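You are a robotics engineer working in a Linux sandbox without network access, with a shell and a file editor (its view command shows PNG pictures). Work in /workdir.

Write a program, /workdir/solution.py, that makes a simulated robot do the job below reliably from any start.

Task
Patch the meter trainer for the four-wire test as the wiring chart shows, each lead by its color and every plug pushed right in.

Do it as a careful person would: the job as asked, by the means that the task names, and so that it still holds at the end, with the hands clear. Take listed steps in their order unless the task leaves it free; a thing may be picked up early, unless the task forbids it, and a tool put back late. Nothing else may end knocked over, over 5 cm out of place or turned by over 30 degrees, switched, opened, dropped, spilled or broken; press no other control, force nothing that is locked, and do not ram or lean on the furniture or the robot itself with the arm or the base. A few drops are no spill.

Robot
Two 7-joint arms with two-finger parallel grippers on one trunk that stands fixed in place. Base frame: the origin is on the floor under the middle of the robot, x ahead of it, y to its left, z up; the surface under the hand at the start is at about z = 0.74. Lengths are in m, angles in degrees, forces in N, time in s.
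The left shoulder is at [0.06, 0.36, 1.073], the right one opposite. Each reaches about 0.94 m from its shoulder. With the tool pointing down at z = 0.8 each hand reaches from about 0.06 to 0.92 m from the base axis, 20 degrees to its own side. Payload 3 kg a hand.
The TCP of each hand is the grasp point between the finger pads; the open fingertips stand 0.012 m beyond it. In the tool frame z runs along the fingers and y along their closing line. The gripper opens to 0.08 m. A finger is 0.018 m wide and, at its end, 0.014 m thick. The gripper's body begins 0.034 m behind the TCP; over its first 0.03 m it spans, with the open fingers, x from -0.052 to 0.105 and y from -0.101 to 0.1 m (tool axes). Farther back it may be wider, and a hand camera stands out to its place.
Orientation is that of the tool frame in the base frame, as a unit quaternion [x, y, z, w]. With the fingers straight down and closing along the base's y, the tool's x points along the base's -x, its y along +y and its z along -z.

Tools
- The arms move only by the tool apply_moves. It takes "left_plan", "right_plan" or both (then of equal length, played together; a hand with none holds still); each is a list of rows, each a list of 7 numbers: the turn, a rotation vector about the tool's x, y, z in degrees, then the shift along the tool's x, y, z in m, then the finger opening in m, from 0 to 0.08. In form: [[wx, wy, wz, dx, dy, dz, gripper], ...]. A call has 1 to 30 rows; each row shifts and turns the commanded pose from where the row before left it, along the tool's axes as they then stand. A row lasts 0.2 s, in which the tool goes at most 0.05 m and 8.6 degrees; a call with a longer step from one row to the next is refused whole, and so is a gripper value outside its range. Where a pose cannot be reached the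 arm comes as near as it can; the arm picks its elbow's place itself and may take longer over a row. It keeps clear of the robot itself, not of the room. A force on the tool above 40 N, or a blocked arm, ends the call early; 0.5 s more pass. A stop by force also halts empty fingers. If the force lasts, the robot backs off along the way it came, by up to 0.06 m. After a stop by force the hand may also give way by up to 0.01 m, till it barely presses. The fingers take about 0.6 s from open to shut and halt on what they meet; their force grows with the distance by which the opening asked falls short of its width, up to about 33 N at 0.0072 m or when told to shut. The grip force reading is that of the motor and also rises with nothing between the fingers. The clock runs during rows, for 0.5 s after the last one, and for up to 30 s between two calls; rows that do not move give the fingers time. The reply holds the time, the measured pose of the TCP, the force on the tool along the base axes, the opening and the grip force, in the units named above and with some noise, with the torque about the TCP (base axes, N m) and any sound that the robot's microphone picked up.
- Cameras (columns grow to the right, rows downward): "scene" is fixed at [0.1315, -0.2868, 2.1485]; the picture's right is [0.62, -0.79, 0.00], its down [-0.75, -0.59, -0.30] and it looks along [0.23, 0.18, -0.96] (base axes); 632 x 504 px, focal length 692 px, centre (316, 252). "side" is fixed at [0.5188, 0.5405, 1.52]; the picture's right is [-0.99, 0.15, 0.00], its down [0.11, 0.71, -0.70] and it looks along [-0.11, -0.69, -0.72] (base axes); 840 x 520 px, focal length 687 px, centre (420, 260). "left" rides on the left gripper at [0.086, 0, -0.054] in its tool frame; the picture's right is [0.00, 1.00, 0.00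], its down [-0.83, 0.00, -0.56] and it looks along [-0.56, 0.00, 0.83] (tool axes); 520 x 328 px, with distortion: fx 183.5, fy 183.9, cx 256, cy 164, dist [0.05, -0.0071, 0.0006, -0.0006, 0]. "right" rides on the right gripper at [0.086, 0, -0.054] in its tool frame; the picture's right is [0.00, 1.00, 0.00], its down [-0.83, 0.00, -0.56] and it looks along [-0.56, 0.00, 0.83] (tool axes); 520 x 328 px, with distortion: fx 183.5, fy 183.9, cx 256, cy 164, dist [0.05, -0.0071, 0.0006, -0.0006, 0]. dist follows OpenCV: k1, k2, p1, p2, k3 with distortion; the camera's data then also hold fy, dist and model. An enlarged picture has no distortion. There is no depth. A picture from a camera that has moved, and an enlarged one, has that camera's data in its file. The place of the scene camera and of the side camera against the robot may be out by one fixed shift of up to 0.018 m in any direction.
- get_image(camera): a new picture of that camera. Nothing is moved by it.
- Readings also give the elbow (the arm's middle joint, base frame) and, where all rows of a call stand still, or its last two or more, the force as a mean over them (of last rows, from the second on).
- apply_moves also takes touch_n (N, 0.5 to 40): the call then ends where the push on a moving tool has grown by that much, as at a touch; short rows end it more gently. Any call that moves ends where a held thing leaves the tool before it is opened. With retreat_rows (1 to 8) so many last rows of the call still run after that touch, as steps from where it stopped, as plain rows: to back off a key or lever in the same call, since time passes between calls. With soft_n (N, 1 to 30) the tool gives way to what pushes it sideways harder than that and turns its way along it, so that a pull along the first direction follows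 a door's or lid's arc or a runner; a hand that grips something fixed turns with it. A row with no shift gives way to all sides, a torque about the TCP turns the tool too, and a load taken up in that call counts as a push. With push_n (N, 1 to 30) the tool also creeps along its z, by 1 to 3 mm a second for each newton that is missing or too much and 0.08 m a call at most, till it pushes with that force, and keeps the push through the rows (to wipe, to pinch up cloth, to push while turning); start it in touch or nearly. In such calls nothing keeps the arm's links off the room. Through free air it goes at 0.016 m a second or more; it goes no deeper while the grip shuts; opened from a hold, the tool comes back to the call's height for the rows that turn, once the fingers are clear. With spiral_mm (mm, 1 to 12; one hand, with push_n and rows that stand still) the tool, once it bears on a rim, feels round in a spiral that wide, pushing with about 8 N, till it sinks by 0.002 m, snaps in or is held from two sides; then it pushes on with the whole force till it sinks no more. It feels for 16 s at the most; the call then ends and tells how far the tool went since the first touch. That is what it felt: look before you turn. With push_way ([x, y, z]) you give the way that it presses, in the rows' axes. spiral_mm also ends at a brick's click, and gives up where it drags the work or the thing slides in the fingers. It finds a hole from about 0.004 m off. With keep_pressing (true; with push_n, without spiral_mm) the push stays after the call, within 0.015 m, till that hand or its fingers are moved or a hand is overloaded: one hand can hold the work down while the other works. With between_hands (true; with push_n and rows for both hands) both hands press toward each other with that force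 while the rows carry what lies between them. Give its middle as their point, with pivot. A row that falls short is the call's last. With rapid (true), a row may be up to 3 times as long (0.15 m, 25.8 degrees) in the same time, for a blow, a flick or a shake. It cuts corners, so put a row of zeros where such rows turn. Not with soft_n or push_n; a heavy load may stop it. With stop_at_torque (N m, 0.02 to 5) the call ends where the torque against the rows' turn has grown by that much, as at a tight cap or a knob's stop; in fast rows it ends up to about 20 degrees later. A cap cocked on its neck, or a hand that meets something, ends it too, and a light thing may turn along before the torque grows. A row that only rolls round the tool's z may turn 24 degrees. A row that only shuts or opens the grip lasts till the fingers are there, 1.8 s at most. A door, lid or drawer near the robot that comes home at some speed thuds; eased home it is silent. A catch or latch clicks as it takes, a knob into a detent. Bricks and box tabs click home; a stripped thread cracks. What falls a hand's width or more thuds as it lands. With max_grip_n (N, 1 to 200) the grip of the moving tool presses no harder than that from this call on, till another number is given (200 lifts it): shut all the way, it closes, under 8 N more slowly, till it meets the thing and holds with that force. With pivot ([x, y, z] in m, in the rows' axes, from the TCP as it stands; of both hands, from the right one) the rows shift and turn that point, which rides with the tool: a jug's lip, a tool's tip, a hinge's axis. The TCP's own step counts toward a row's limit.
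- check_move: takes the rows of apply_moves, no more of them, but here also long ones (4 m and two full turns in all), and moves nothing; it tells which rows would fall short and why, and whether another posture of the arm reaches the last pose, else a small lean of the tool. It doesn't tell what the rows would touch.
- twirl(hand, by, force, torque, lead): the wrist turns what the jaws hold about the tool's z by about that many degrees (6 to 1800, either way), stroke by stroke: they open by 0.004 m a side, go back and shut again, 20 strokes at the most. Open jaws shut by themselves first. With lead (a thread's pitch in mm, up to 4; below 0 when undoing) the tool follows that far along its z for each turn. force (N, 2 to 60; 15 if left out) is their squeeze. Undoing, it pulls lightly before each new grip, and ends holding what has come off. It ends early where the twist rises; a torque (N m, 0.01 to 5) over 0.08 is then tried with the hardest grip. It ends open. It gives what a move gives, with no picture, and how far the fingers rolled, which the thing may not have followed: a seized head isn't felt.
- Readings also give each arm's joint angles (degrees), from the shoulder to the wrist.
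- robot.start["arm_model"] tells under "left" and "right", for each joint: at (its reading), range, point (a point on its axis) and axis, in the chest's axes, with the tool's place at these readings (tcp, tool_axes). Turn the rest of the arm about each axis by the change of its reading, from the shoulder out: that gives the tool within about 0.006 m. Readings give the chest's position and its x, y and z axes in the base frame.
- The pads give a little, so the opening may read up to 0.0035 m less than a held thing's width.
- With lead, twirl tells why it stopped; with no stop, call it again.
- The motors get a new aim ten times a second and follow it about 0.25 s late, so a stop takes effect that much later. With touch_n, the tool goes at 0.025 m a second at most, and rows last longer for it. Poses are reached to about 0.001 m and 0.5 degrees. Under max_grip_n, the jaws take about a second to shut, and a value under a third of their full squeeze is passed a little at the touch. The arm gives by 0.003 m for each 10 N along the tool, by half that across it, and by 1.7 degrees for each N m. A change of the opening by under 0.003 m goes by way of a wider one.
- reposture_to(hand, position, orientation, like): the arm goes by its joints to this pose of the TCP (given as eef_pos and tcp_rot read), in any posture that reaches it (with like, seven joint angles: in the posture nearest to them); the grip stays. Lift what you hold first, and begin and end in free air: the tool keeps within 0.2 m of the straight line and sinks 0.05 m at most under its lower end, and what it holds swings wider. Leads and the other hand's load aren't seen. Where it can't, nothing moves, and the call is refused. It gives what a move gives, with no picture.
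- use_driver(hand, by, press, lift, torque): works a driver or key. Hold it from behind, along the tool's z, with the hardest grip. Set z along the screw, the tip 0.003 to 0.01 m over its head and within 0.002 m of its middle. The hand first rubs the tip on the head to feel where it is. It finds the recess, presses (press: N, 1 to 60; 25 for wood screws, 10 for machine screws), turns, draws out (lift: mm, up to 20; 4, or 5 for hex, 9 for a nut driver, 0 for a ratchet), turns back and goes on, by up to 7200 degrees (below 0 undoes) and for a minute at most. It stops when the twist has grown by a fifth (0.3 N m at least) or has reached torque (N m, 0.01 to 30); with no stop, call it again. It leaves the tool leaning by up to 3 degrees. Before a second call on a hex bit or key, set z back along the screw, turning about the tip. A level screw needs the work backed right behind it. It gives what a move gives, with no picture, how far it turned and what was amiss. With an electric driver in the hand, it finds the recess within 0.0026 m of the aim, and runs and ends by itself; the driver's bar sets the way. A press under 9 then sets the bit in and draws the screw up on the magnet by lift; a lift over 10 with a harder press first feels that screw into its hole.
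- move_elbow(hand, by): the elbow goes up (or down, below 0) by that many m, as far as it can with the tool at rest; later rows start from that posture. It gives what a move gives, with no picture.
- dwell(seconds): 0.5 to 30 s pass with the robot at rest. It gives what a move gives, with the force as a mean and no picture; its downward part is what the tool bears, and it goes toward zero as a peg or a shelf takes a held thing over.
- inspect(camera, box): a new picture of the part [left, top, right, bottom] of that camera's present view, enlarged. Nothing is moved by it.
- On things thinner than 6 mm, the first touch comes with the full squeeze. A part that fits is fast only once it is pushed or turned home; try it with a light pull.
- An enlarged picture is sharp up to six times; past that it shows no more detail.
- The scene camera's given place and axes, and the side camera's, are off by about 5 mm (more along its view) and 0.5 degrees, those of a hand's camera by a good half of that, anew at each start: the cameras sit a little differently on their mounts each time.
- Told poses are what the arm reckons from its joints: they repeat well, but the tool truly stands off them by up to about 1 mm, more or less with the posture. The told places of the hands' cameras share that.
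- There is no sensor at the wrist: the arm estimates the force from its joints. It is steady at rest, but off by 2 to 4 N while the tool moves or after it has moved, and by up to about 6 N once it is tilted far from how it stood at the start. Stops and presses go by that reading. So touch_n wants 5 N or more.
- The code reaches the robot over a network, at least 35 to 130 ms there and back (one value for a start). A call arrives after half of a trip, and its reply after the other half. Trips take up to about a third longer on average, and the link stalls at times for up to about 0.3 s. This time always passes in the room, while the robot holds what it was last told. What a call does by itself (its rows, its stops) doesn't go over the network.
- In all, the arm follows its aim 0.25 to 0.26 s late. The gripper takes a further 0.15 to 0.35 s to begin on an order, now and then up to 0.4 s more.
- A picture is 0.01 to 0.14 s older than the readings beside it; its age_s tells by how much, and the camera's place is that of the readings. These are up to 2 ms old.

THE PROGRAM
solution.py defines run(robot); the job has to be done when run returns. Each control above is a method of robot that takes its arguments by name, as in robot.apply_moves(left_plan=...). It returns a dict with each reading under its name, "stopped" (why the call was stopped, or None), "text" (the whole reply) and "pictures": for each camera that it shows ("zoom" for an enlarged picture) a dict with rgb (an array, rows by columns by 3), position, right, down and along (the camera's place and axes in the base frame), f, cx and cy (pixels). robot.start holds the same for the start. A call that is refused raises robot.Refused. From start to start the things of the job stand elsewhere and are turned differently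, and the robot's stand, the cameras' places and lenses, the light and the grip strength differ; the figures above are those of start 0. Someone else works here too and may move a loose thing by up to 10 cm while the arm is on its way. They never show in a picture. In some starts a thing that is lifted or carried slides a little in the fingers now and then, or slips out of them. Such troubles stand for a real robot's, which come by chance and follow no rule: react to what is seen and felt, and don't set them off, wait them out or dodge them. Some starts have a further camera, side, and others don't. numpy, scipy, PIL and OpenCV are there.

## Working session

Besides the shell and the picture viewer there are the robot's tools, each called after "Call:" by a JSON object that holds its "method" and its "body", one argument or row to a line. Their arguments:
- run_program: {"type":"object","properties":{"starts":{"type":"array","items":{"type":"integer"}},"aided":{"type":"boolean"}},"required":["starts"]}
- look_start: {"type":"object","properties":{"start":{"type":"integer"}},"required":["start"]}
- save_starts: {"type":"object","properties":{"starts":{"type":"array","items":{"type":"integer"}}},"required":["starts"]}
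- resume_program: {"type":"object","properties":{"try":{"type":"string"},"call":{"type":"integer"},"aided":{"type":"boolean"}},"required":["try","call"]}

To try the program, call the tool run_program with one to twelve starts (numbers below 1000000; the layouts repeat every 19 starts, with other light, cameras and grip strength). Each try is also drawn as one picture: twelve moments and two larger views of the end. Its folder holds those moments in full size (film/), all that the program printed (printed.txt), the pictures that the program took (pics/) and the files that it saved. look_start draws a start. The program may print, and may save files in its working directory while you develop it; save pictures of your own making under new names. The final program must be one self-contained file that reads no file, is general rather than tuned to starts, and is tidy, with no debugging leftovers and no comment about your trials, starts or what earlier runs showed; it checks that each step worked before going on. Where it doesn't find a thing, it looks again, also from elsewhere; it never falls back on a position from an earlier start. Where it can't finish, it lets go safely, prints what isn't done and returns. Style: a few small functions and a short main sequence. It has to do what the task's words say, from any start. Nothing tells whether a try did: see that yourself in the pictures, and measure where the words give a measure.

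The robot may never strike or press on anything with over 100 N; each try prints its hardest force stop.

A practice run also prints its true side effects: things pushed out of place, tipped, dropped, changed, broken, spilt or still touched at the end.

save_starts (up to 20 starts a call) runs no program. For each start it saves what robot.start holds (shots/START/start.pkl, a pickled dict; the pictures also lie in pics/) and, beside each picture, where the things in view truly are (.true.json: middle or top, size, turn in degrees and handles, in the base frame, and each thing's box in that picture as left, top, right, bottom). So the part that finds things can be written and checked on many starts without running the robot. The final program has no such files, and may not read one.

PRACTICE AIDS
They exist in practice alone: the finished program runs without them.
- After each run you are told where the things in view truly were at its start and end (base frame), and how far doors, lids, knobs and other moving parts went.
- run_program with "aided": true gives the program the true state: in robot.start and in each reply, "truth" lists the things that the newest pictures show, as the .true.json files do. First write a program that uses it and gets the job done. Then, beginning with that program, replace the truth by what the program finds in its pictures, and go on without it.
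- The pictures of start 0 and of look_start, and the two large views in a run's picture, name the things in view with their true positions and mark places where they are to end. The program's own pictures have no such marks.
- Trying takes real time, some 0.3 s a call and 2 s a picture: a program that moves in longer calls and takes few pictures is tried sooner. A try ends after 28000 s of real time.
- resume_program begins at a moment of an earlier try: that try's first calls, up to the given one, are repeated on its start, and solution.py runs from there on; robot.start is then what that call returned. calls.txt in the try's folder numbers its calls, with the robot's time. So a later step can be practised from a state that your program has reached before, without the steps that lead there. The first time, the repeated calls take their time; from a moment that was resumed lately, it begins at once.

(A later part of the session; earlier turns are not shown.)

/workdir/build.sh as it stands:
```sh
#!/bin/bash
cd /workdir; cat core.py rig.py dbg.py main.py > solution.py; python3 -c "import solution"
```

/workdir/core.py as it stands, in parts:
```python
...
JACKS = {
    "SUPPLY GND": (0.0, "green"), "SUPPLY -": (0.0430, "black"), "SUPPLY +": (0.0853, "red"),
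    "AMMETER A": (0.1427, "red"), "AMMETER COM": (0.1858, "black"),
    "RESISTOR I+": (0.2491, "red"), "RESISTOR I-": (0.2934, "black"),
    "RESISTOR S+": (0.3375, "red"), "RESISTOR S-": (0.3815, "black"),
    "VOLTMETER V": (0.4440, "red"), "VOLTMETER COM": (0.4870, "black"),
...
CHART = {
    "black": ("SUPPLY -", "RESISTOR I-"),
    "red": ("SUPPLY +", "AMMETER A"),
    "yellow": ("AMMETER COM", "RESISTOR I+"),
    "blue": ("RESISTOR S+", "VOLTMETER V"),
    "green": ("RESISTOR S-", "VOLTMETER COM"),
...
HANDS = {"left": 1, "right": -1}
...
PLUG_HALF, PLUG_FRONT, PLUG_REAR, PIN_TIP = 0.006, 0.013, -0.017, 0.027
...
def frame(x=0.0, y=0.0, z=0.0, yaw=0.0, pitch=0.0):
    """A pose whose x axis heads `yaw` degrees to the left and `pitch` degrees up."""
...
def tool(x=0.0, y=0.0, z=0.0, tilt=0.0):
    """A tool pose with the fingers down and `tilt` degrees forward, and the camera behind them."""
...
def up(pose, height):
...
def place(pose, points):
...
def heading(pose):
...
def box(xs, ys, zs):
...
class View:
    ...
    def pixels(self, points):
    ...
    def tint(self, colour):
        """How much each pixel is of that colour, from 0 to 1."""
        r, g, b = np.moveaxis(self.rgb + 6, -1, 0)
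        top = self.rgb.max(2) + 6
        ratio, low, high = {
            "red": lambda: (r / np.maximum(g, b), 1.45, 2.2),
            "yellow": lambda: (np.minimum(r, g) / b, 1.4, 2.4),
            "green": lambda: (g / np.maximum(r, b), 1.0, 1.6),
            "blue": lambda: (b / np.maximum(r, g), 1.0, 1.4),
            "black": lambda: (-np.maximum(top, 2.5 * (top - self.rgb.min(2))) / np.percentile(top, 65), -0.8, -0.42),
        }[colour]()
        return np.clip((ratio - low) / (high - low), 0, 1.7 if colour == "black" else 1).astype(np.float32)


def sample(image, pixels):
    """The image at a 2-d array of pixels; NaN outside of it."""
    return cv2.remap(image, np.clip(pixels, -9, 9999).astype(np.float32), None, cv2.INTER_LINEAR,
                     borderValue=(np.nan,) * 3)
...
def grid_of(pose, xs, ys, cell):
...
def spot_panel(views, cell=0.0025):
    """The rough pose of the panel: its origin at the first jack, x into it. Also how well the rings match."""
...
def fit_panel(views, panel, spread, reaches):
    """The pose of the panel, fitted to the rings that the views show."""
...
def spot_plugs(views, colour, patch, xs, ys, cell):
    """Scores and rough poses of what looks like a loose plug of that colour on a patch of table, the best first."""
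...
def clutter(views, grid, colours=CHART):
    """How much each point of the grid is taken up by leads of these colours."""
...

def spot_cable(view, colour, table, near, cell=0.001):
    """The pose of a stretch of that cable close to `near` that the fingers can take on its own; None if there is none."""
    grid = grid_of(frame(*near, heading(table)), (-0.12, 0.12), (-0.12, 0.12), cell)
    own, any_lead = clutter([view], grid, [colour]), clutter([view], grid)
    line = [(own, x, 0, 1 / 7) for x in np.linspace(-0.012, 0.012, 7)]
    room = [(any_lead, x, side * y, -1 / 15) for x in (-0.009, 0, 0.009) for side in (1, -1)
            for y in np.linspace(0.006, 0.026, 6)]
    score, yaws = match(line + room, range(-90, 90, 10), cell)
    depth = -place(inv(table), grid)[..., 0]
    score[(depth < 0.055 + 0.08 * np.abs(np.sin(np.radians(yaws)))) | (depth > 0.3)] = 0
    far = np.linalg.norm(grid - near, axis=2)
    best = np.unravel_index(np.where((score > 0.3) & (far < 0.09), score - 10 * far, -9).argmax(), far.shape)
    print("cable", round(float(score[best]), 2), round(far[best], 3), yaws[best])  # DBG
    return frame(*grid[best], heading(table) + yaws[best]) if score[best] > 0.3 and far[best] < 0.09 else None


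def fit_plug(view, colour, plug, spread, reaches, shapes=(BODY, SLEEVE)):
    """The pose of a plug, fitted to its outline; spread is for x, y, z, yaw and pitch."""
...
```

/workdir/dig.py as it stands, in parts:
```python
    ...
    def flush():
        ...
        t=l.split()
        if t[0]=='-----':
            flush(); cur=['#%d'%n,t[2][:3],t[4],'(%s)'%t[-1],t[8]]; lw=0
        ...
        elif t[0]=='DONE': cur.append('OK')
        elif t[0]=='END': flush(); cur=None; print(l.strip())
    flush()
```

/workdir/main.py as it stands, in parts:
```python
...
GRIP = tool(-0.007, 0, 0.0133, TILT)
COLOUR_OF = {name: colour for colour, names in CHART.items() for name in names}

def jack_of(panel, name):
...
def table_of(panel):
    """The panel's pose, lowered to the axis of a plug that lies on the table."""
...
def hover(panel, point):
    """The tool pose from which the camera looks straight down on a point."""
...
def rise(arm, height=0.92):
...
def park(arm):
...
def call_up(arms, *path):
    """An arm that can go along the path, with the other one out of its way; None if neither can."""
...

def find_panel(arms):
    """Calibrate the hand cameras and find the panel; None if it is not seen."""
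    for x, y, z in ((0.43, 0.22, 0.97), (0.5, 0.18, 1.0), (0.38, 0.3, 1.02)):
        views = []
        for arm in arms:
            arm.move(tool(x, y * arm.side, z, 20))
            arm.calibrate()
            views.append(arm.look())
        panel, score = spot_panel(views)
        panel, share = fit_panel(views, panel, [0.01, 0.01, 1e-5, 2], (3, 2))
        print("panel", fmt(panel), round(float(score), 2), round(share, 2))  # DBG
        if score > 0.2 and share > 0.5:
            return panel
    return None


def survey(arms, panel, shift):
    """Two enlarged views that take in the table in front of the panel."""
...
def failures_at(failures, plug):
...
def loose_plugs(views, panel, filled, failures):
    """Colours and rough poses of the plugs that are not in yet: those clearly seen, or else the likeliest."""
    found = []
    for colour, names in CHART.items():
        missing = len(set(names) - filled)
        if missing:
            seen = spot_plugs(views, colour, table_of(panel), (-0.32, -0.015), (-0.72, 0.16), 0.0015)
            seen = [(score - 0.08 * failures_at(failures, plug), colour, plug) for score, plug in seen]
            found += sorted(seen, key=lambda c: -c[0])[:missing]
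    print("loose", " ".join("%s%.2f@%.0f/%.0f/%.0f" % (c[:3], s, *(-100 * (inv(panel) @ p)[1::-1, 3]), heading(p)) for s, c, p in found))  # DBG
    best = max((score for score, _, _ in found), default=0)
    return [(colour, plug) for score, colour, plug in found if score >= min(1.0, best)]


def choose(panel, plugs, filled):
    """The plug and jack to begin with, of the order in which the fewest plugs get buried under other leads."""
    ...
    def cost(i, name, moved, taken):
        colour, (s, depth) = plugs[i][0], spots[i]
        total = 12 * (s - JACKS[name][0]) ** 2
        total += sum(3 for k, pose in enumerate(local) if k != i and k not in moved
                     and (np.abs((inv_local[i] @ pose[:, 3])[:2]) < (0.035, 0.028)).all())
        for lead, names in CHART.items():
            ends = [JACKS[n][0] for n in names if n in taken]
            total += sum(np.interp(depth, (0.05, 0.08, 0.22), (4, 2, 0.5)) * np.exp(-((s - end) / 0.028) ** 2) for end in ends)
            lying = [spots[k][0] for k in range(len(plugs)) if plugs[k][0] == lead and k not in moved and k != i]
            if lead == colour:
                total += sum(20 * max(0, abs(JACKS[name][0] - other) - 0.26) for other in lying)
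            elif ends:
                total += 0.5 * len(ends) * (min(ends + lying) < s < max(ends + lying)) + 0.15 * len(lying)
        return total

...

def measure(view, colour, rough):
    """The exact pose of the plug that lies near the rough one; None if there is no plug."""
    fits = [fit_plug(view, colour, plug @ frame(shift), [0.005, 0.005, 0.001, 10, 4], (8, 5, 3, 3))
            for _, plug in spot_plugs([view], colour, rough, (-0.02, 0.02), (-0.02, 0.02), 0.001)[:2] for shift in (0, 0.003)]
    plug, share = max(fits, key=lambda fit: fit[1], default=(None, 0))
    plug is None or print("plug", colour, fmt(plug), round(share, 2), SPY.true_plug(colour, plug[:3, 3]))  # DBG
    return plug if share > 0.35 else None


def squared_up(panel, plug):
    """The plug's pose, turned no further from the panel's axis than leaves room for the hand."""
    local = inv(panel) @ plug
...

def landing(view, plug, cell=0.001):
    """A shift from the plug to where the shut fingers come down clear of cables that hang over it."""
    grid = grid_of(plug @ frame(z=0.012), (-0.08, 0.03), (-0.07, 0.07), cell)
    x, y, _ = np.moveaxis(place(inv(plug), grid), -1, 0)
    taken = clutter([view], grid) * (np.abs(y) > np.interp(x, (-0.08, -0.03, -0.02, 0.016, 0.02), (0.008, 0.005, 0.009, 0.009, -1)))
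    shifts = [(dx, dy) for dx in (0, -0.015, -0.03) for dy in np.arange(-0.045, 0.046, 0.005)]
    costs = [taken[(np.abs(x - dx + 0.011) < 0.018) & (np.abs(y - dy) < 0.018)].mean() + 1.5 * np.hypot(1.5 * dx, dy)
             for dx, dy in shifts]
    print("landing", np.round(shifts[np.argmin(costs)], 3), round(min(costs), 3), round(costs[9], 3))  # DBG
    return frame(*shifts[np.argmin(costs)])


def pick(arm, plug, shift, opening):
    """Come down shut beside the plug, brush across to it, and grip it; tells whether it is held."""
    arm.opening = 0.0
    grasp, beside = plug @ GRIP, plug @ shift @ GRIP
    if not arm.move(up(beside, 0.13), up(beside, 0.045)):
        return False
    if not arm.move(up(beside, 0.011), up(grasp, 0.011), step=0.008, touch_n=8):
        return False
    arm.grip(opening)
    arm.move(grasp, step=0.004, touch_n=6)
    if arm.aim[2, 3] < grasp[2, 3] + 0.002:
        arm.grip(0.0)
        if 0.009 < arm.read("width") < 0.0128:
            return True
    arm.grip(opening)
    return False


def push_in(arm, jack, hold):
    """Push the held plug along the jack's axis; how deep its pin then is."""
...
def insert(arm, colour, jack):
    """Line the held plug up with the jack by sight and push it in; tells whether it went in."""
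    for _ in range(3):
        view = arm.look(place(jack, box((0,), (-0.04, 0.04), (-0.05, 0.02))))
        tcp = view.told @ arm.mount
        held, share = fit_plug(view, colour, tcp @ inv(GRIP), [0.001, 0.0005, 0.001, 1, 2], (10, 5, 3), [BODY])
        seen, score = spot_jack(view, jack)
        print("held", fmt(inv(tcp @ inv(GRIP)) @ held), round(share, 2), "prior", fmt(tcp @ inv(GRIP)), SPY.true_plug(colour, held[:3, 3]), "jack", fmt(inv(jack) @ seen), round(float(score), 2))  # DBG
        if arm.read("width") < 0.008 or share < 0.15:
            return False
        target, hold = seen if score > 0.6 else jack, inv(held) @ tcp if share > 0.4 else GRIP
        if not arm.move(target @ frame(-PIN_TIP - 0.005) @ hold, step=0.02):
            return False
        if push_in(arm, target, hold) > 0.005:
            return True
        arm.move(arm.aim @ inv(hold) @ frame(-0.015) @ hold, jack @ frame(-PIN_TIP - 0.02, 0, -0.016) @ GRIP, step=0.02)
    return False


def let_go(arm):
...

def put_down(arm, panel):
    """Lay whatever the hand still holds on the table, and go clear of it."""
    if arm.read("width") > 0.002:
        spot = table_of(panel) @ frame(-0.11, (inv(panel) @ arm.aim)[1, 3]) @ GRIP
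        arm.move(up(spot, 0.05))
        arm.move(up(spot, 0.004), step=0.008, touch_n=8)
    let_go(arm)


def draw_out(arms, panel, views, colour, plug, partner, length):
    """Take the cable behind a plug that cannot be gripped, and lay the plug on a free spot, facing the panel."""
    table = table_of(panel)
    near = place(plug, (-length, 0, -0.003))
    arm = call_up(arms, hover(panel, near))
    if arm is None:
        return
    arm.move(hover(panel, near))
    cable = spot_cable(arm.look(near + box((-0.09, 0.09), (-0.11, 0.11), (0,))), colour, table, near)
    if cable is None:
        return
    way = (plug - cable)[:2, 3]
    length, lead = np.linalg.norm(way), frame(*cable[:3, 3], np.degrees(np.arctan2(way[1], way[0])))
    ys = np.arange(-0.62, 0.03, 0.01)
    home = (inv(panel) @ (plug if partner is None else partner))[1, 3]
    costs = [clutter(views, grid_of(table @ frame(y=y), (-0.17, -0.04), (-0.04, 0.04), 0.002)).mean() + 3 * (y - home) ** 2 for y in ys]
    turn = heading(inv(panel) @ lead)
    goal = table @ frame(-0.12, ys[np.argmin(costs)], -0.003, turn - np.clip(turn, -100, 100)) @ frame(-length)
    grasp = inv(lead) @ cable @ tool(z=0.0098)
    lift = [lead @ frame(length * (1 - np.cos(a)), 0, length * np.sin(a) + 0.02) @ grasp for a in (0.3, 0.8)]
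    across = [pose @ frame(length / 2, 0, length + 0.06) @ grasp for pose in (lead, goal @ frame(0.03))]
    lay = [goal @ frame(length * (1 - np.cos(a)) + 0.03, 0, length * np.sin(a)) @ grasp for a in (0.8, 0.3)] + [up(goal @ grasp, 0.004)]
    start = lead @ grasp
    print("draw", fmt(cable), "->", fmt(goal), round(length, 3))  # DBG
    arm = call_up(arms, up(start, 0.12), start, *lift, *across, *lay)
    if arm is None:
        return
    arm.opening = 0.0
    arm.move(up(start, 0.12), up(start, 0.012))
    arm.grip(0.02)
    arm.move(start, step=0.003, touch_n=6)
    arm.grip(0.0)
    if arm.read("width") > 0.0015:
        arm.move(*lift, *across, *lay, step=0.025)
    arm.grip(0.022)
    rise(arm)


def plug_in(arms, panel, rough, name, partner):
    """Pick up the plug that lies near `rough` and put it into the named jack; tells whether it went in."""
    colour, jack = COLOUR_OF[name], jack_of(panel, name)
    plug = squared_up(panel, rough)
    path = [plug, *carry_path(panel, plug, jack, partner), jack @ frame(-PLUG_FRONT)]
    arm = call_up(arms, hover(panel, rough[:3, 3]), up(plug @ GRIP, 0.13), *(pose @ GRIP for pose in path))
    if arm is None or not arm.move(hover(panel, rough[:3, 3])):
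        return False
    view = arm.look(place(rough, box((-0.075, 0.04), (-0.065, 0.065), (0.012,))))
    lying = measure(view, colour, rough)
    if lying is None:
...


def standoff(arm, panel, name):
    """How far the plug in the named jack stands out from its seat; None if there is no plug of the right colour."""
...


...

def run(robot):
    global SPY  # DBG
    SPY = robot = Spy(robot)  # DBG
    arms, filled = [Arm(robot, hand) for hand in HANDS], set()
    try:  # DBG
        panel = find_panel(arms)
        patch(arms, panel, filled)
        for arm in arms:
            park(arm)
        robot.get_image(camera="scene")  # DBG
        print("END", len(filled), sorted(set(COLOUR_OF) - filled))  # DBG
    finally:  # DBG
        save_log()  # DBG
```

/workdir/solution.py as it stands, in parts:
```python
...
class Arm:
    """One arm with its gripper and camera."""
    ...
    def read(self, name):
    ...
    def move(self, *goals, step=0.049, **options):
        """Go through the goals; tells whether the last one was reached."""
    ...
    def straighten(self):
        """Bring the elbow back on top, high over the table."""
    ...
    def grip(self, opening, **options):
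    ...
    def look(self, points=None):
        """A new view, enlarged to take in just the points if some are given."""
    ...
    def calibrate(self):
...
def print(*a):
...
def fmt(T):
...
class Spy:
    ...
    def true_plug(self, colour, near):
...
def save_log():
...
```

```bash
cd /workdir; cp main.py tmp/main_v3.py; python3 - <<'E'
s=open('core.py').read()
s=s.replace('''        return np.clip((ratio - low) / (high - low), 0, 1.7 if colour == "black" else 1).astype(np.float32)
''','''        return np.clip((ratio - low) / (high - low), 0, 1.7 if colour == "black" else 1).astype(np.float32)

    def erase(self, colour, points):
        """Blank the tint within the outline of the points."""
        cv2.fillConvexPoly(self.tint(colour), cv2.convexHull(np.rint(self.pixels(points)).astype(np.int32)), 0)
''')
s=s.replace('''def spot_cable(''','''def spot_room(views, table, y, cell=0.002):
    """The pose on the table, facing the panel and not far to the side of y, where a plug has the most room."""
    grid = grid_of(table, (-0.26, -0.01), (-0.68, 0.12), cell)
    taken = cv2.GaussianBlur(clutter(views, grid).astype(np.float32), (0, 0), 0.022 / cell)
    xs, ys, _ = np.moveaxis(place(inv(table), grid), -1, 0)
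    cost = taken + 3 * (ys - y) ** 2 + 4 * (xs + 0.12) ** 2 + (np.abs(xs + 0.14) > 0.06) + (np.abs(ys + 0.3) > 0.33)
    return frame(*grid[np.unravel_index(cost.argmin(), cost.shape)], heading(table))


def spot_cable(''')
open('core.py','w').write(s)

s=open('main.py').read()
def rep(a,b):
    global s
    assert s.count(a)==1,(s.count(a),a)
    s=s.replace(a,b)
def repfn(name,new):
    global s
    i=s.index('def %s('%name); j=s.find('\n\n\n',i)
    s=s[:i]+new.strip('\n')+(s[j:] if j>0 else '\n')
repfn('find_panel','''
def look_at_jacks(arms, panel, jack, width):
    """A close view, from above and in front, of the panel to that width on either side of the jack."""
    pose = hover(panel, place(jack, (-0.08, 0, 0)))
    arm = call_up(arms, pose) or arms[0]
    rise(arm)
    arm.move(pose)
    return arm.look(place(jack, box((-0.05, 0.02), (-width, width), (0,))))


def find_panel(arms):
    """Calibrate the hand cameras and find the panel; None if it is not seen."""
    for x, y, z in ((0.43, 0.22, 0.97), (0.5, 0.18, 1.0), (0.38, 0.3, 1.02)):
        views = []
        for arm in arms:
            arm.move(tool(x, y * arm.side, z, 20))
            arm.calibrate()
            views.append(arm.look())
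        panel, score = spot_panel(views)
        panel, share = fit_panel(views, panel, [0.01, 0.01, 1e-5, 2], (3, 2))
        print("panel", fmt(panel), round(float(score), 2), round(share, 2))  # DBG
        if score > 0.2 and share > 0.4:
            views = [look_at_jacks(arms, panel, panel @ frame(y=y), 0.12) for y in (-0.09, -0.39)]
            panel, share = fit_panel(views, panel, [0.005, 0.005, 1e-5, 1], (20, 10, 5, 3))
            print("panel", fmt(panel), round(share, 2))  # DBG
            if share > 0.5:
                return panel
    return None
''')
rep('''        missing = len(set(names) - filled)
        if missing:
''','''        missing = len(set(names) - filled)
        if missing:
            for view, name in itertools.product(views, filled.intersection(names)):
                view.erase(colour, place(jack_of(panel, name), box((-0.04, 0), (-0.008, 0.008), (-0.007, 0.007))))
''')
rep("total += sum(3 for k","total += sum(6 for k")
repfn('measure','''
def measure(view, colour, rough):
    """The exact pose of the plug that lies near the rough one; None if there is no plug."""
    spots = [plug for _, plug in spot_plugs([view], colour, rough, (-0.02, 0.02), (-0.02, 0.02), 0.001)[:2]]
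    guesses = [plug @ frame(shift, yaw=turn) for plug in (*spots, rough)
               for shift, turn in ((0, 0), (-0.006, 0), (0.006, 0), (-0.007, 180))]
    plug, share = max((fit_plug(view, colour, guess, [0.005, 0.005, 0.001, 10, 2], (8, 5, 3, 3)) for guess in guesses),
                      key=lambda fit: fit[1])
    print("plug", colour, fmt(plug), round(share, 2), SPY.true_plug(colour, plug[:3, 3]))  # DBG
    return plug if share > 0.42 else None
''')
repfn('landing','''
def landing(view, plug, cell=0.001):
    """A sideways shift from the plug to where the shut fingers come down clear of cables that hang over it."""
    grid = grid_of(plug @ frame(z=0.012), (-0.029, 0.007), (-0.07, 0.07), cell)
    y = place(inv(plug), grid)[..., 1]
    taken = clutter([view], grid) * (np.abs(y) > 0.009)
    shift = min(np.arange(-0.045, 0.046, 0.005), key=lambda dy: taken[np.abs(y - dy) < 0.018].mean() + 1.5 * abs(dy))
    print("landing", [round(shift, 3)])  # DBG
    return frame(y=shift)
''')
rep("up(beside, 0.011), up(grasp, 0.011), step=0.008, touch_n=8","up(beside, 0.013), up(grasp, 0.013), step=0.008, touch_n=10")
rep("arm.move(grasp, step=0.004, touch_n=6)","arm.move(grasp, step=0.004, touch_n=8)")
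rep("arm.move(start, step=0.003, touch_n=6)","arm.move(start, step=0.003, touch_n=10)")
rep('''    for _ in range(3):
        view = arm.look(place(jack, box((0,)''','''    for _ in range(2):
        view = arm.look(place(jack, box((0,)''')
rep("@ hold, step=0.02):\n            return False","@ hold, step=0.005, touch_n=12):\n            return False")
repfn('put_down','''
def put_down(arm, room):
    """Lay whatever the hand still holds on the free spot, and go clear of it."""
    if arm.read("width") > 0.002:
        arm.move(arm.aim @ frame(z=-0.06), up(room @ GRIP, 0.12), up(room @ frame(0.02) @ GRIP, 0.04), step=0.035)
        arm.move(up(room @ GRIP, 0.003), step=0.008, touch_n=8)
    let_go(arm)
    arm.straighten()
''')
rep("def draw_out(arms, panel, views, colour, plug, partner, length):","def draw_out(arms, panel, colour, plug, room, length):")
rep("and lay the plug on a free spot, facing the panel.","and lay the plug on the free spot.")
rep('''    ys = np.arange(-0.62, 0.03, 0.01)
    home = (inv(panel) @ (plug if partner is None else partner))[1, 3]
    costs = [clutter(views, grid_of(table @ frame(y=y), (-0.17, -0.04), (-0.04, 0.04), 0.002)).mean() + 3 * (y - home) ** 2 for y in ys]
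''','')
rep("goal = table @ frame(-0.12, ys[np.argmin(costs)], -0.003, turn - np.clip(turn, -100, 100))","goal = room @ frame(0, 0, -0.003, turn - np.clip(turn, -100, 100))")
rep("def plug_in(arms, panel, rough, name, partner):","def plug_in(arms, panel, rough, name, partner, room):")
rep("    put_down(arm, panel)\n","    put_down(arm, room)\n")
repfn('standoff','''
def standoff(arms, panel, name):
    """How far the plug in the named jack stands out from its seat; None if there is no plug of the right colour."""
    view = look_at_jacks(arms, panel, jack_of(panel, name), 0.075)
    seat = jack_of(fit_panel([view], panel, [0.002, 0.002, 1e-5, 0.01], (10, 5, 3))[0], name) @ frame(-PLUG_FRONT)
    fits = [fit_plug(view, COLOUR_OF[name], seat @ frame(-out), [0.003, 0.0005, 0.0003, 1, 1], (6, 3, 2)) for out in (0, 0.005, 0.01)]
    plug, share = max(fits, key=lambda fit: fit[1])
    print("seat", name, fmt(inv(seat) @ plug), round(share, 2), "ref", fmt(inv(jack_of(panel, name)) @ seat), SPY.true_plug(COLOUR_OF[name], seat[:3, 3]))  # DBG
    return -(inv(seat) @ plug)[0, 3] if share > 0.3 else None
''')
repfn('seated','''
def press_home(arms, jack, out):
    """Grip a plug that stands out from its seat by that much, and push it in."""
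    grasp = jack @ frame(-PLUG_FRONT - out - 0.001) @ GRIP
    arm = call_up(arms, up(grasp, 0.12), grasp @ frame(z=-0.04), grasp)
    if arm is not None:
        arm.opening = 0.022
        arm.move(up(grasp, 0.12), grasp @ frame(z=-0.04))
        arm.move(grasp, step=0.008, touch_n=8)
        arm.grip(0.0)
        push_in(arm, jack, GRIP)
        let_go(arm)


def check(arms, panel, name):
    """The standoff of the plug in the named jack, after pushing it home if need be; None if the jack has no such plug."""
    out = standoff(arms, panel, name)
    for _ in range(2):
        if out is not None and out > FLUSH:
            press_home(arms, jack_of(panel, name), out)
            out = standoff(arms, panel, name)
    return out
''')
rep("COLOUR_OF = {","FLUSH = 0.0015\nCOLOUR_OF = {")
repfn('patch','''
def attempt(arms, panel, filled, failures):
    """Work on the next loose plug; tells whether that filled a jack."""
    views = survey(arms, panel, 0.06 * (len(failures) % 3 - 1) * bool(failures))
    plugs = loose_plugs(views, panel, filled, failures)
    if not plugs:
        failures.append(panel)
        return False
    plug, name = choose(panel, plugs, filled)
    colour, tries = COLOUR_OF[name], failures_at(failures, plug)
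    partner = next((jack_of(panel, other) for other in CHART[colour] if other in filled), None)
    y = (inv(panel) @ plug)[1, 3]
    room = spot_room(views, table_of(panel), y if partner is None else (y + (inv(panel) @ partner)[1, 3]) / 2)
    print("-----", len(failures), colour, name, fmt(plug), tries)  # DBG
    if tries % 2:
        draw_out(arms, panel, colour, plug, room, 0.06 + 0.04 * (tries // 2 % 3))
    elif plug_in(arms, panel, plug, name, partner, room) and check(arms, panel, name) is not None:
        filled.add(name)
        print("DONE", name)  # DBG
        return True
    failures.append(plug)
    return False


def patch(arms, panel):
    """Fill the jacks, and look them all over whenever the work seems done or stuck; returns those that are right."""
    filled, failures = set(), []
    for _ in range(5):
        setbacks = 0
        while len(filled) < len(COLOUR_OF) and setbacks < 6:
            setbacks += not attempt(arms, panel, filled, failures)
        print("CHECK")  # DBG
        gaps = {name: check(arms, panel, name) for name in JACKS if name in COLOUR_OF}
        filled = {name for name, gap in gaps.items() if gap is not None}
        right = {name for name in filled if gaps[name] <= FLUSH}
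        if len(right) == len(COLOUR_OF):
            break
    return right
''')
repfn('run','''
def run(robot):
    global SPY  # DBG
    SPY = robot = Spy(robot)  # DBG
    arms = [Arm(robot, hand) for hand in HANDS]
    panel = find_panel(arms)
    done = set() if panel is None else patch(arms, panel)
    for arm in arms:
        park(arm)
    for name in sorted(set(COLOUR_OF) - done):
        print(f"Not done: no {COLOUR_OF[name]} plug is right in {name}.")
    print("END", len(done))  # DBG
    save_log()  # DBG
''')
open('main.py','w').write(s)

s=open('dig.py').read()
s=s.replace("        elif t[0]=='END'","        elif t[0]=='CHECK': flush(); cur=['#%d CHECK'%n]\n        elif t[0]=='END'")
s=s.replace("        if t[0]=='-----':","        if t[0]=='panel': print(l.strip()); continue\n        if t[0]=='-----':")
open('dig.py','w').write(s)
E
./build.sh; python3 -m pyflakes solution.py 2>&1 | head
```

```text
python3.13: No module named pyflakes
```

Call:
{"method": "run_program", "body": {
  "starts": [20,21,30,35],
  "aided": true
}}

```text
start 20: the program ran to its end; ended at 381 s after 310 calls; force stops 0; side effects: none; picture: runs/017_start20/film.png
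truly, at the start (base frame, m): black patch lead middle [0.442, 0.007, 0.742]; black banana plug middle [0.561, 0.054, 0.746], turned -82.0 degrees; black banana plug middle [0.569, -0.006, 0.746], turned -82.0 degrees; red patch lead middle [0.408, -0.132, 0.743]; red banana plug middle [0.527, -0.179, 0.746], turned -126.0 degrees; red banana plug middle [0.492, -0.227, 0.746], turned -126.0 degrees; yellow patch lead middle [0.441, 0.216, 0.742]; yellow banana plug middle [0.558, 0.166, 0.746], turned -127.0 degrees; yellow banana plug middle [0.522, 0.118, 0.746], turned -127.0 degrees; blue patch lead middle [0.435, -0.284, 0.742]; blue banana plug middle [0.561, -0.265, 0.746], turned -95.0 degrees; blue banana plug middle [0.556, -0.324, 0.746], turned -95.0 degrees; green patch lead middle [0.379, -0.073, 0.743]; green banana plug middle [0.505, -0.05, 0.746], turned -93.0 degrees; green banana plug middle [0.501, -0.11, 0.746], turned -94.0 degrees
truly, at the end (base frame, m): black patch lead middle [0.498, 0.002, 0.754]; black banana plug middle [0.602, 0.128, 0.78], turned -90.0 degrees; black banana plug middle [0.602, -0.121, 0.78], turned -90.0 degrees; red patch lead middle [0.537, -0.014, 0.768]; red banana plug middle [0.601, 0.086, 0.78], turned 92.0 degrees; red banana plug middle [0.602, 0.029, 0.78], turned -89.0 degrees; yellow patch lead middle [0.48, -0.049, 0.762]; yellow banana plug middle [0.602, -0.014, 0.78], turned -90.0 degrees; yellow banana plug middle [0.602, -0.077, 0.78], turned -90.0 degrees; blue patch lead middle [0.482, -0.215, 0.756]; blue banana plug middle [0.602, -0.165, 0.78], turned -90.0 degrees; blue banana plug middle [0.602, -0.271, 0.78], turned -90.0 degrees; green patch lead middle [0.544, -0.184, 0.774]; green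 banana plug middle [0.602, -0.208, 0.78], turned -88.0 degrees; green banana plug middle [0.602, -0.313, 0.78], turned -86.0 degrees; feeder deck middle [0.68, 0.645, 0.759], turned -90.0 degrees

start 21: the program ran to its end; ended at 336 s after 268 calls; force stops 0; side effects: none; picture: runs/017_start21/film.png
truly, at the start (base frame, m): black patch lead middle [0.48, -0.043, 0.742]; black banana plug middle [0.601, -0.003, 0.746], turned -85.0 degrees; black banana plug middle [0.606, -0.063, 0.746], turned -85.0 degrees; red patch lead middle [0.468, -0.29, 0.744]; red banana plug middle [0.571, -0.214, 0.746], turned -67.0 degrees; red banana plug middle [0.594, -0.27, 0.746], turned -67.0 degrees; yellow patch lead middle [0.441, 0.089, 0.742]; yellow banana plug middle [0.538, 0.172, 0.746], turned -63.0 degrees; yellow banana plug middle [0.565, 0.118, 0.746], turned -63.0 degrees; blue patch lead middle [0.469, -0.303, 0.744]; blue banana plug middle [0.583, -0.357, 0.746], turned -128.0 degrees; blue banana plug middle [0.547, -0.405, 0.746], turned -133.0 degrees; green patch lead middle [0.44, -0.136, 0.742]; green banana plug middle [0.563, -0.102, 0.746], turned -88.0 degrees; green banana plug middle [0.565, -0.162, 0.746], turned -88.0 degrees
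truly, at the end (base frame, m): black patch lead middle [0.546, -0.044, 0.757]; black banana plug middle [0.652, 0.078, 0.78], turned -90.0 degrees; black banana plug middle [0.652, -0.171, 0.78], turned -90.0 degrees; red patch lead middle [0.537, -0.004, 0.768]; red banana plug middle [0.652, 0.036, 0.78], turned 149.0 degrees; red banana plug middle [0.652, -0.021, 0.78], turned -90.0 degrees; yellow patch lead middle [0.535, -0.103, 0.768]; yellow banana plug middle [0.652, -0.064, 0.78], turned -91.0 degrees; yellow banana plug middle [0.652, -0.127, 0.78], turned 34.0 degrees; blue patch lead middle [0.532, -0.265, 0.757]; blue banana plug middle [0.652, -0.215, 0.78], turned -90.0 degrees; blue banana plug middle [0.652, -0.321, 0.78], turned -90.0 degrees; green patch lead middle [0.54, -0.317, 0.769]; green banana plug middle [0.652, -0.259, 0.78], turned -90.0 degrees; green banana plug middle [0.652, -0.364, 0.78], turned -92.0 degrees; feeder deck middle [0.73, 0.595, 0.759], turned -90.0 degrees

start 30: the program ran to its end; ended at 349 s after 272 calls; force stops 0; side effects: none; picture: runs/017_start30/film.png
truly, at the start (base frame, m): black patch lead middle [0.447, 0.128, 0.743]; black banana plug middle [0.579, 0.139, 0.746], turned -100.0 degrees; black banana plug middle [0.559, 0.075, 0.746], turned -95.0 degrees; red patch lead middle [0.551, -0.15, 0.742]; red banana plug middle [0.643, -0.066, 0.746], turned -56.0 degrees; red banana plug middle [0.677, -0.116, 0.746], turned -56.0 degrees; yellow patch lead middle [0.475, 0.227, 0.742]; yellow banana plug middle [0.583, 0.294, 0.746], turned -71.0 degrees; yellow banana plug middle [0.603, 0.237, 0.746], turned -71.0 degrees; blue patch lead middle [0.474, -0.29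, 0.742]; blue banana plug middle [0.57, -0.206, 0.746], turned -63.0 degrees; blue banana plug middle [0.598, -0.259, 0.746], turned -63.0 degrees; green patch lead middle [0.521, 0.07, 0.742]; green banana plug middle [0.638, 0.103, 0.746], turned -94.0 degrees; green banana plug middle [0.65, 0.043, 0.746], turned -89.0 degrees; wiring chart middle [0.955, -0.067, 0.921], turned -91.0 degrees
truly, at the end (base frame, m): black patch lead middle [0.627, 0.075, 0.77]; black banana plug middle [0.702, -0.021, 0.78], turned -90.0 degrees; black banana plug middle [0.702, 0.228, 0.78], turned -90.0 degrees; red patch lead middle [0.586, 0.169, 0.764]; red banana plug middle [0.702, 0.186, 0.78], turned 82.0 degrees; red banana plug middle [0.702, 0.129, 0.78], turned -90.0 degrees; yellow patch lead middle [0.587, 0.052, 0.759]; yellow banana plug middle [0.702, 0.023, 0.78], turned -90.0 degrees; yellow banana plug middle [0.702, 0.086, 0.78], turned -90.0 degrees; blue patch lead middle [0.582, -0.112, 0.757]; blue banana plug middle [0.702, -0.065, 0.78], turned -90.0 degrees; blue banana plug middle [0.702, -0.171, 0.78], turned -90.0 degrees; green patch lead middle [0.627, -0.092, 0.771]; green banana plug middle [0.702, -0.108, 0.78], turned -91.0 degrees; green banana plug middle [0.702, -0.213, 0.78], turned 88.0 degrees

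start 35: the program ran to its end; ended at 506 s after 409 calls; force stops 0; side effects: none; picture: runs/017_start35/film.png
truly, at the start (base frame, m): black patch lead middle [0.406, 0.08, 0.745]; black banana plug middle [0.533, 0.069, 0.746], turned -108.0 degrees; black banana plug middle [0.513, 0.012, 0.746], turned -109.0 degrees; red patch lead middle [0.427, -0.239, 0.742]; red banana plug middle [0.539, -0.178, 0.746], turned -75.0 degrees; red banana plug middle [0.555, -0.236, 0.746], turned -75.0 degrees; yellow patch lead middle [0.474, 0.101, 0.742]; yellow banana plug middle [0.571, 0.189, 0.746], turned -63.0 degrees; yellow banana plug middle [0.595, 0.133, 0.746], turned -60.0 degrees; blue patch lead middle [0.495, -0.376, 0.742]; blue banana plug middle [0.611, -0.323, 0.746], turned -79.0 degrees; blue banana plug middle [0.623, -0.382, 0.746], turned -79.0 degrees; green patch lead middle [0.468, 0.008, 0.743]; green banana plug middle [0.591, 0.007, 0.746], turned -101.0 degrees; green banana plug middle [0.585, -0.049, 0.746], turned -106.0 degrees; wiring chart middle [0.943, -0.077, 0.921], turned -77.0 degrees
truly, at the end (base frame, m): black patch lead middle [0.552, -0.016, 0.764]; black banana plug middle [0.652, 0.128, 0.78], turned -90.0 degrees; black banana plug middle [0.652, -0.121, 0.78], turned -90.0 degrees; red patch lead middle [0.54, 0.072, 0.764]; red banana plug middle [0.652, 0.086, 0.78], turned -90.0 degrees; red banana plug middle [0.652, 0.029, 0.78], turned -90.0 degrees; yellow patch lead middle [0.538, -0.044, 0.76]; yellow banana plug middle [0.652, -0.014, 0.78], turned -90.0 degrees; yellow banana plug middle [0.652, -0.077, 0.78], turned 83.0 degrees; blue patch lead middle [0.543,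 -0.211, 0.76]; blue banana plug middle [0.652, -0.271, 0.78], turned -90.0 degrees; blue banana plug middle [0.652, -0.165, 0.78], turned -90.0 degrees; green patch lead middle [0.573, -0.205, 0.767]; green banana plug middle [0.652, -0.209, 0.78], turned -90.0 degrees; green banana plug middle [0.652, -0.314, 0.78], turned 89.0 degrees; feeder deck middle [0.73, 0.645, 0.759], turned -90.0 degrees
```

```bash
cd /workdir; python3 dig.py 017_start20 017_start21 017_start30 017_start35; cat runs/017_start35/printed.txt | head -5
```

```text
== 017_start20
panel (0.6163 0.1726 0.7795 y-0.2 p0.0) 1.11 0.88
panel (0.6162 0.1727 0.7795 y-0.1 p0.0) 0.75
#15 red A (0) y-40.1 fit0.78 Lnp.float64(-.0) w11.2 held[1.9 0.1 p-0.5]0.81 snap d14.9 seat0.5/0.61 OK
#37 red + (0) y-30.1 fit0.79 Lnp.float64(-.0) w11.2 held[2.9 0.7 p-1.9]0.71 snap d14.8 seat0.5/0.62 OK
#59 blu S+ (0) y-10.1 fit0.79 Lnp.float64(-.0) w11.2 held[2.4 -1.2 p-2.9]0.75 snap d15.6 seat0.8/0.73 OK
#81 blu V (0) y-20.1 fit0.8 Lnp.float64(-.0) w11.2 held[3.1 0.5 p-2.0]0.85 snap d16.3 seat0.8/0.75 OK
#103 gre S- (0) y-0.1 fit0.7 Lnp.float64(-.01) T8
#117 gre S- (1) y-30.1 cable0.93/0.011 DRAW w2.0
#131 gre S- (0) y-20.1 fit0.79 Lnp.float64(-.005) w11.2 held[2.5 -0.1 p-2.3]0.75 snap d16.2 seat0.2/0.73 OK
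#153 gre COM (0) y-0.1 fit0.73 Lnp.float64(-.01)
#168 bla I- (0) y9.9 fit0.77 Lnp.float64(-.0) w11.2 held[2.8 -1.3 p-3.0]0.77 snap d16.7 seat0.5/0.6 OK
#190 gre COM (0) y-40.1 fit0.79 Lnp.float64(.01) w11.2 held[0.6 1.9 p-0.3]0.42 snap d12.5 seat-0.0/0.73 OK
#212 yel I+ (0) y-40.1 fit0.78 Lnp.float64(-.0) w11.2 held[1.1 0.5 p-0.7]0.5 snap d12.9 seat0.5/0.64 OK
#234 yel COM (0) y39.9 fit0.78 Lnp.float64(-.0) w11.2 held[1.4 1.8 p-1.0]0.52 snap d12.2 seat-0.1/0.59 OK
#257 bla - (0) y9.9 fit0.65 Lnp.float64(-.01) w11.2 held[1.4 0.2 p-0.1]0.48 snap d15.3 seat0.2/0.57 OK
#277 CHECK seat0.3/0.54 seat1.0/0.64 seat0.3/0.67 seat-0.0/0.68 seat-0.5/0.67 seat0.4/0.6 seat0.6/0.74 seat0.2/0.75 seat0.7/0.73 seat-0.0/0.73
END 10
== 017_start21
panel (0.6686 0.1215 0.7795 y0.1 p0.0) 1.09 0.7
panel (0.6668 0.1222 0.7795 y-0.3 p0.0) 0.67
#15 bla - (0) y9.7 fit0.72 Lnp.float64(-.0) w10.9 held[0.9 1.4 p1.8]0.46 snap d12.7 seat0.2/0.61 OK
#37 red A (0) y19.7 fit0.78 Lnp.float64(-.0) w10.9 held[2.3 -0.2 p-2.0]0.79 snap d15.0 ~ REP seat-0.1/0.62 OK
#62 red + (0) y-30.3 fit0.79 Lnp.float64(-.0) w10.9 held[2.7 0.5 p0.8]0.67 snap d13.8 seat0.2/0.65 OK
#84 blu S+ (0) y-40.3 fit0.78 Lnp.float64(-.0) w10.9 held[2.0 -0.2 p-1.2]0.69 snap d15.6 seat0.5/0.7 OK
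#106 blu V (0) y-40.3 fit0.78 Lnp.float64(-.0) w10.9 held[1.6 1.0 p-0.7]0.75 snap d15.6 seat0.5/0.73 OK
#128 gre S- (0) y-0.3 fit0.78 Lnp.float64(-.0) w10.9 held[2.8 0.2 p-0.5]0.73 snap d17.7 seat-0.4/0.76 OK
#150 gre COM (0) y19.7 fit0.79 Lnp.float64(-.0) w10.9 held[2.3 0.2 p-0.3]0.58 snap d16.6 seat-0.5/0.74 OK
#172 bla I- (0) y-10.3 fit0.74 Lnp.float64(-.0) w10.9 held[1.0 -0.5 p-0.0]0.4 snap d13.4 seat-0.1/0.65 OK
#194 yel COM (0) y29.7 fit0.77 Lnp.float64(-.0) w10.9 held[1.5 0.6 p0.4]0.4 snap d12.2 seat0.0/0.68 OK
#216 yel I+ (0) y39.7 fit0.78 Lnp.float64(-.0) w10.9 held[1.3 -1.3 p-2.9]0.5 snap d13.4 seat-0.3/0.65 OK
#236 CHECK seat0.2/0.62 seat0.2/0.64 seat0.0/0.61 seat0.1/0.66 seat-0.6/0.74 seat-0.1/0.62 seat0.4/0.73 seat-0.3/0.76 seat0.5/0.72 seat-0.5/0.72
END 10
== 017_start30
panel (0.7186 0.2750 0.7795 y0.5 p0.0) 1.09 0.82
panel (0.7175 0.2730 0.7795 y-0.2 p0.0) 0.73
#15 red A (0) y29.8 fit0.78 Lnp.float64(.01) w11.0 held[1.4 0.9 p-1.3]0.52 snap d11.4 seat0.9/0.64 OK
#38 red + (0) y-30.2 fit0.74 Lnp.float64(-.0) w11.2 held[1.4 -0.3 p0.7]0.62 snap d15.0 seat0.1/0.64 OK
#60 blu S+ (0) y29.8 fit0.79 Lnp.float64(-.0) w11.0 held[2.7 -0.5 p-0.8]0.67 snap d15.4 ~ REP seat0.4/0.73 OK
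#86 blu V (0) y-40.2 fit0.79 Lnp.float64(-.0) w11.0 held[2.6 0.8 p-0.7]0.81 snap d15.8 seat0.5/0.73 OK
#108 gre S- (0) y-0.2 fit0.76 Lnp.float64(-.0) w11.0 held[1.3 1.0 p1.4]0.54 snap d14.4 seat0.2/0.74 OK
#130 gre COM (0) y-0.2 fit0.76 Lnp.float64(-.0) w11.2 held[1.1 0.7 p1.6]0.56 snap d14.4 seat-0.0/0.71 OK
#152 bla I- (0) y69.8 fit0.75 Lnp.float64(-.0) w11.0 held[1.0 0.1 p-1.5]0.4 snap d12.5 seat0.1/0.62 OK
#174 yel COM (0) y19.8 fit0.78 Lnp.float64(-.0) w11.0 held[1.6 0.0 p0.2]0.75 snap d15.6 seat-0.1/0.69 OK
#197 bla - (0) y79.8 fit0.65 Lnp.float64(-.0) w11.0 held[1.1 0.9 p-1.7]0.52 snap d12.2 seat0.4/0.59 OK
#219 yel I+ (0) y49.8 fit0.78 Lnp.float64(-.0) w11.0 held[1.2 -0.3 p-1.1]0.75 snap d16.0 seat0.2/0.67 OK
#239 CHECK seat0.2/0.6 seat0.4/0.64 seat0.6/0.62 seat-0.3/0.73 seat-0.3/0.61 seat0.3/0.59 seat0.5/0.72 seat-0.2/0.7 seat0.5/0.73 seat-0.1/0.66
END 10
== 017_start35
panel (0.6699 0.1705 0.7795 y-0.1 p0.0) 1.07 0.83
panel (0.6662 0.1716 0.7795 y-0.1 p0.0) 0.86
#15 blu V (0) y9.9 fit0.79 Lnp.float64(-.0) w11.0 held[1.7 -0.4 p-0.3]0.81 snap d16.3 seat0.5/0.74 OK
#37 gre S- (0) y-10.1 fit0.76 Lnp.float64(-.0) w11.0 held[1.4 0.9 p-1.1]0.5 snap d13.7 seat-0.1/0.75 OK
#59 gre COM (0) y-20.1 fit0.77 Lnp.float64(-.0) w11.0 held[1.1 0.5 p-1.1]0.56 snap d14.5 seat-0.2/0.72 OK
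#81 red A (0) y19.9 fit0.68 Lnp.float64(.01) w11.0 held[2.2 0.0 p-1.0]0.67 snap d15.4 ~ REP seat0.2/0.64 OK
#106 red + (0) y-60.1 fit0.77 Lnp.float64(-.0) w11.0 held[1.3 0.3 p-0.7]0.56 snap d15.1 seat0.1/0.65 OK
#128 blu S+ (0) y-0.1 fit0.78 Lnp.float64(-.0) w11.0 held[1.8 -0.2 p-0.9]0.67 snap d15.7 seat0.5/0.73 OK
#150 bla I- (0) y89.9 fit0.69 Lnp.float64(.01) T8
#164 bla I- (0) y69.9 fit0.75 Lnp.float64(-.01) T8
#178 yel COM (0) y29.9 fit0.78 Lnp.float64(-.0) w11.0 held[1.0 0.5 p-0.2]0.52 snap d13.0 seat-0.3/0.59 OK
#201 yel I+ (0) y29.9 fit0.78 Lnp.float64(-.0) w11.0 held[0.4 0.3 p-0.0]0.52 snap d13.6 seat0.1/0.65 OK
#223 bla I- (0) y89.9 fit0.51 Lnp.float64(-.01) w11.0 held[0.3 -0.6 p0.2]0.4 snap d11.6 seat-0.0/0.64 OK
#246 bla - (0) y69.9
#252 bla - (1) y69.9 cable1.0/0.015 DRAW w1.8
#267 bla - (0) y-20.1 fit0.78 Lnp.float64(-.0) w15.0
#282 bla - (1) y-20.1 cable1.0/0.017 DRAW w2.0
#295 CHECK seat-2.4/0.06 seat0.6/0.61 seat0.3/0.62 seat0.1/0.67 seat0.6/0.58 seat0.0/0.64 seat0.5/0.73 seat-0.1/0.74 seat0.5/0.72 seat-0.2/0.72
#327 bla - (0) y-0.1 fit0.67 Lnp.float64(-.0) w15.2
#343 bla - (1) y-0.1 cable1.0/0.006 DRAW
#356 bla - (0) y19.9 fit0.78 Lnp.float64(-.0) w11.0 held[1.6 -0.3 p-4.5]0.44 snap d14.6 seat0.3/0.59 OK
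#376 CHECK seat0.3/0.58 seat0.5/0.66 seat0.3/0.62 seat0.3/0.65 seat0.8/0.58 seat-0.2/0.56 seat0.5/0.72 seat-0.1/0.74 seat0.4/0.72 seat-0.3/0.7
END 10
```

View /workdir/runs/017_start20/film.png

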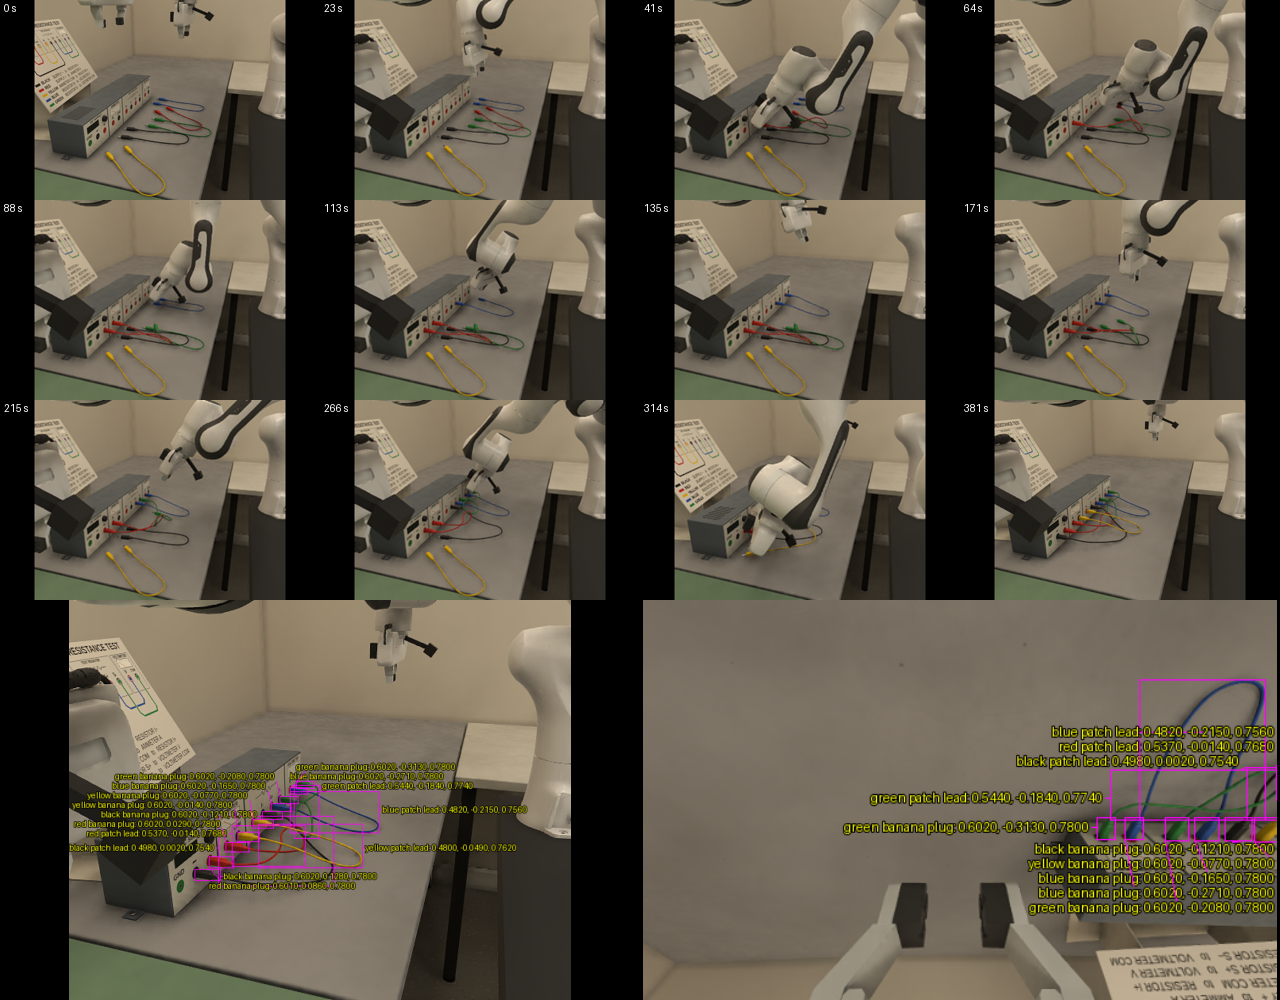

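```bash
cd /workdir; sed -i 's/print("landing", \[round(shift, 3)\])/print("landing", [round(float(1000 * shift))])/' main.py; ./build.sh; python3 show.py tmp/a.png 3 0.85 017_start35:151,155,169,247,256,272,332,347,361
```

```text
(no output)
```

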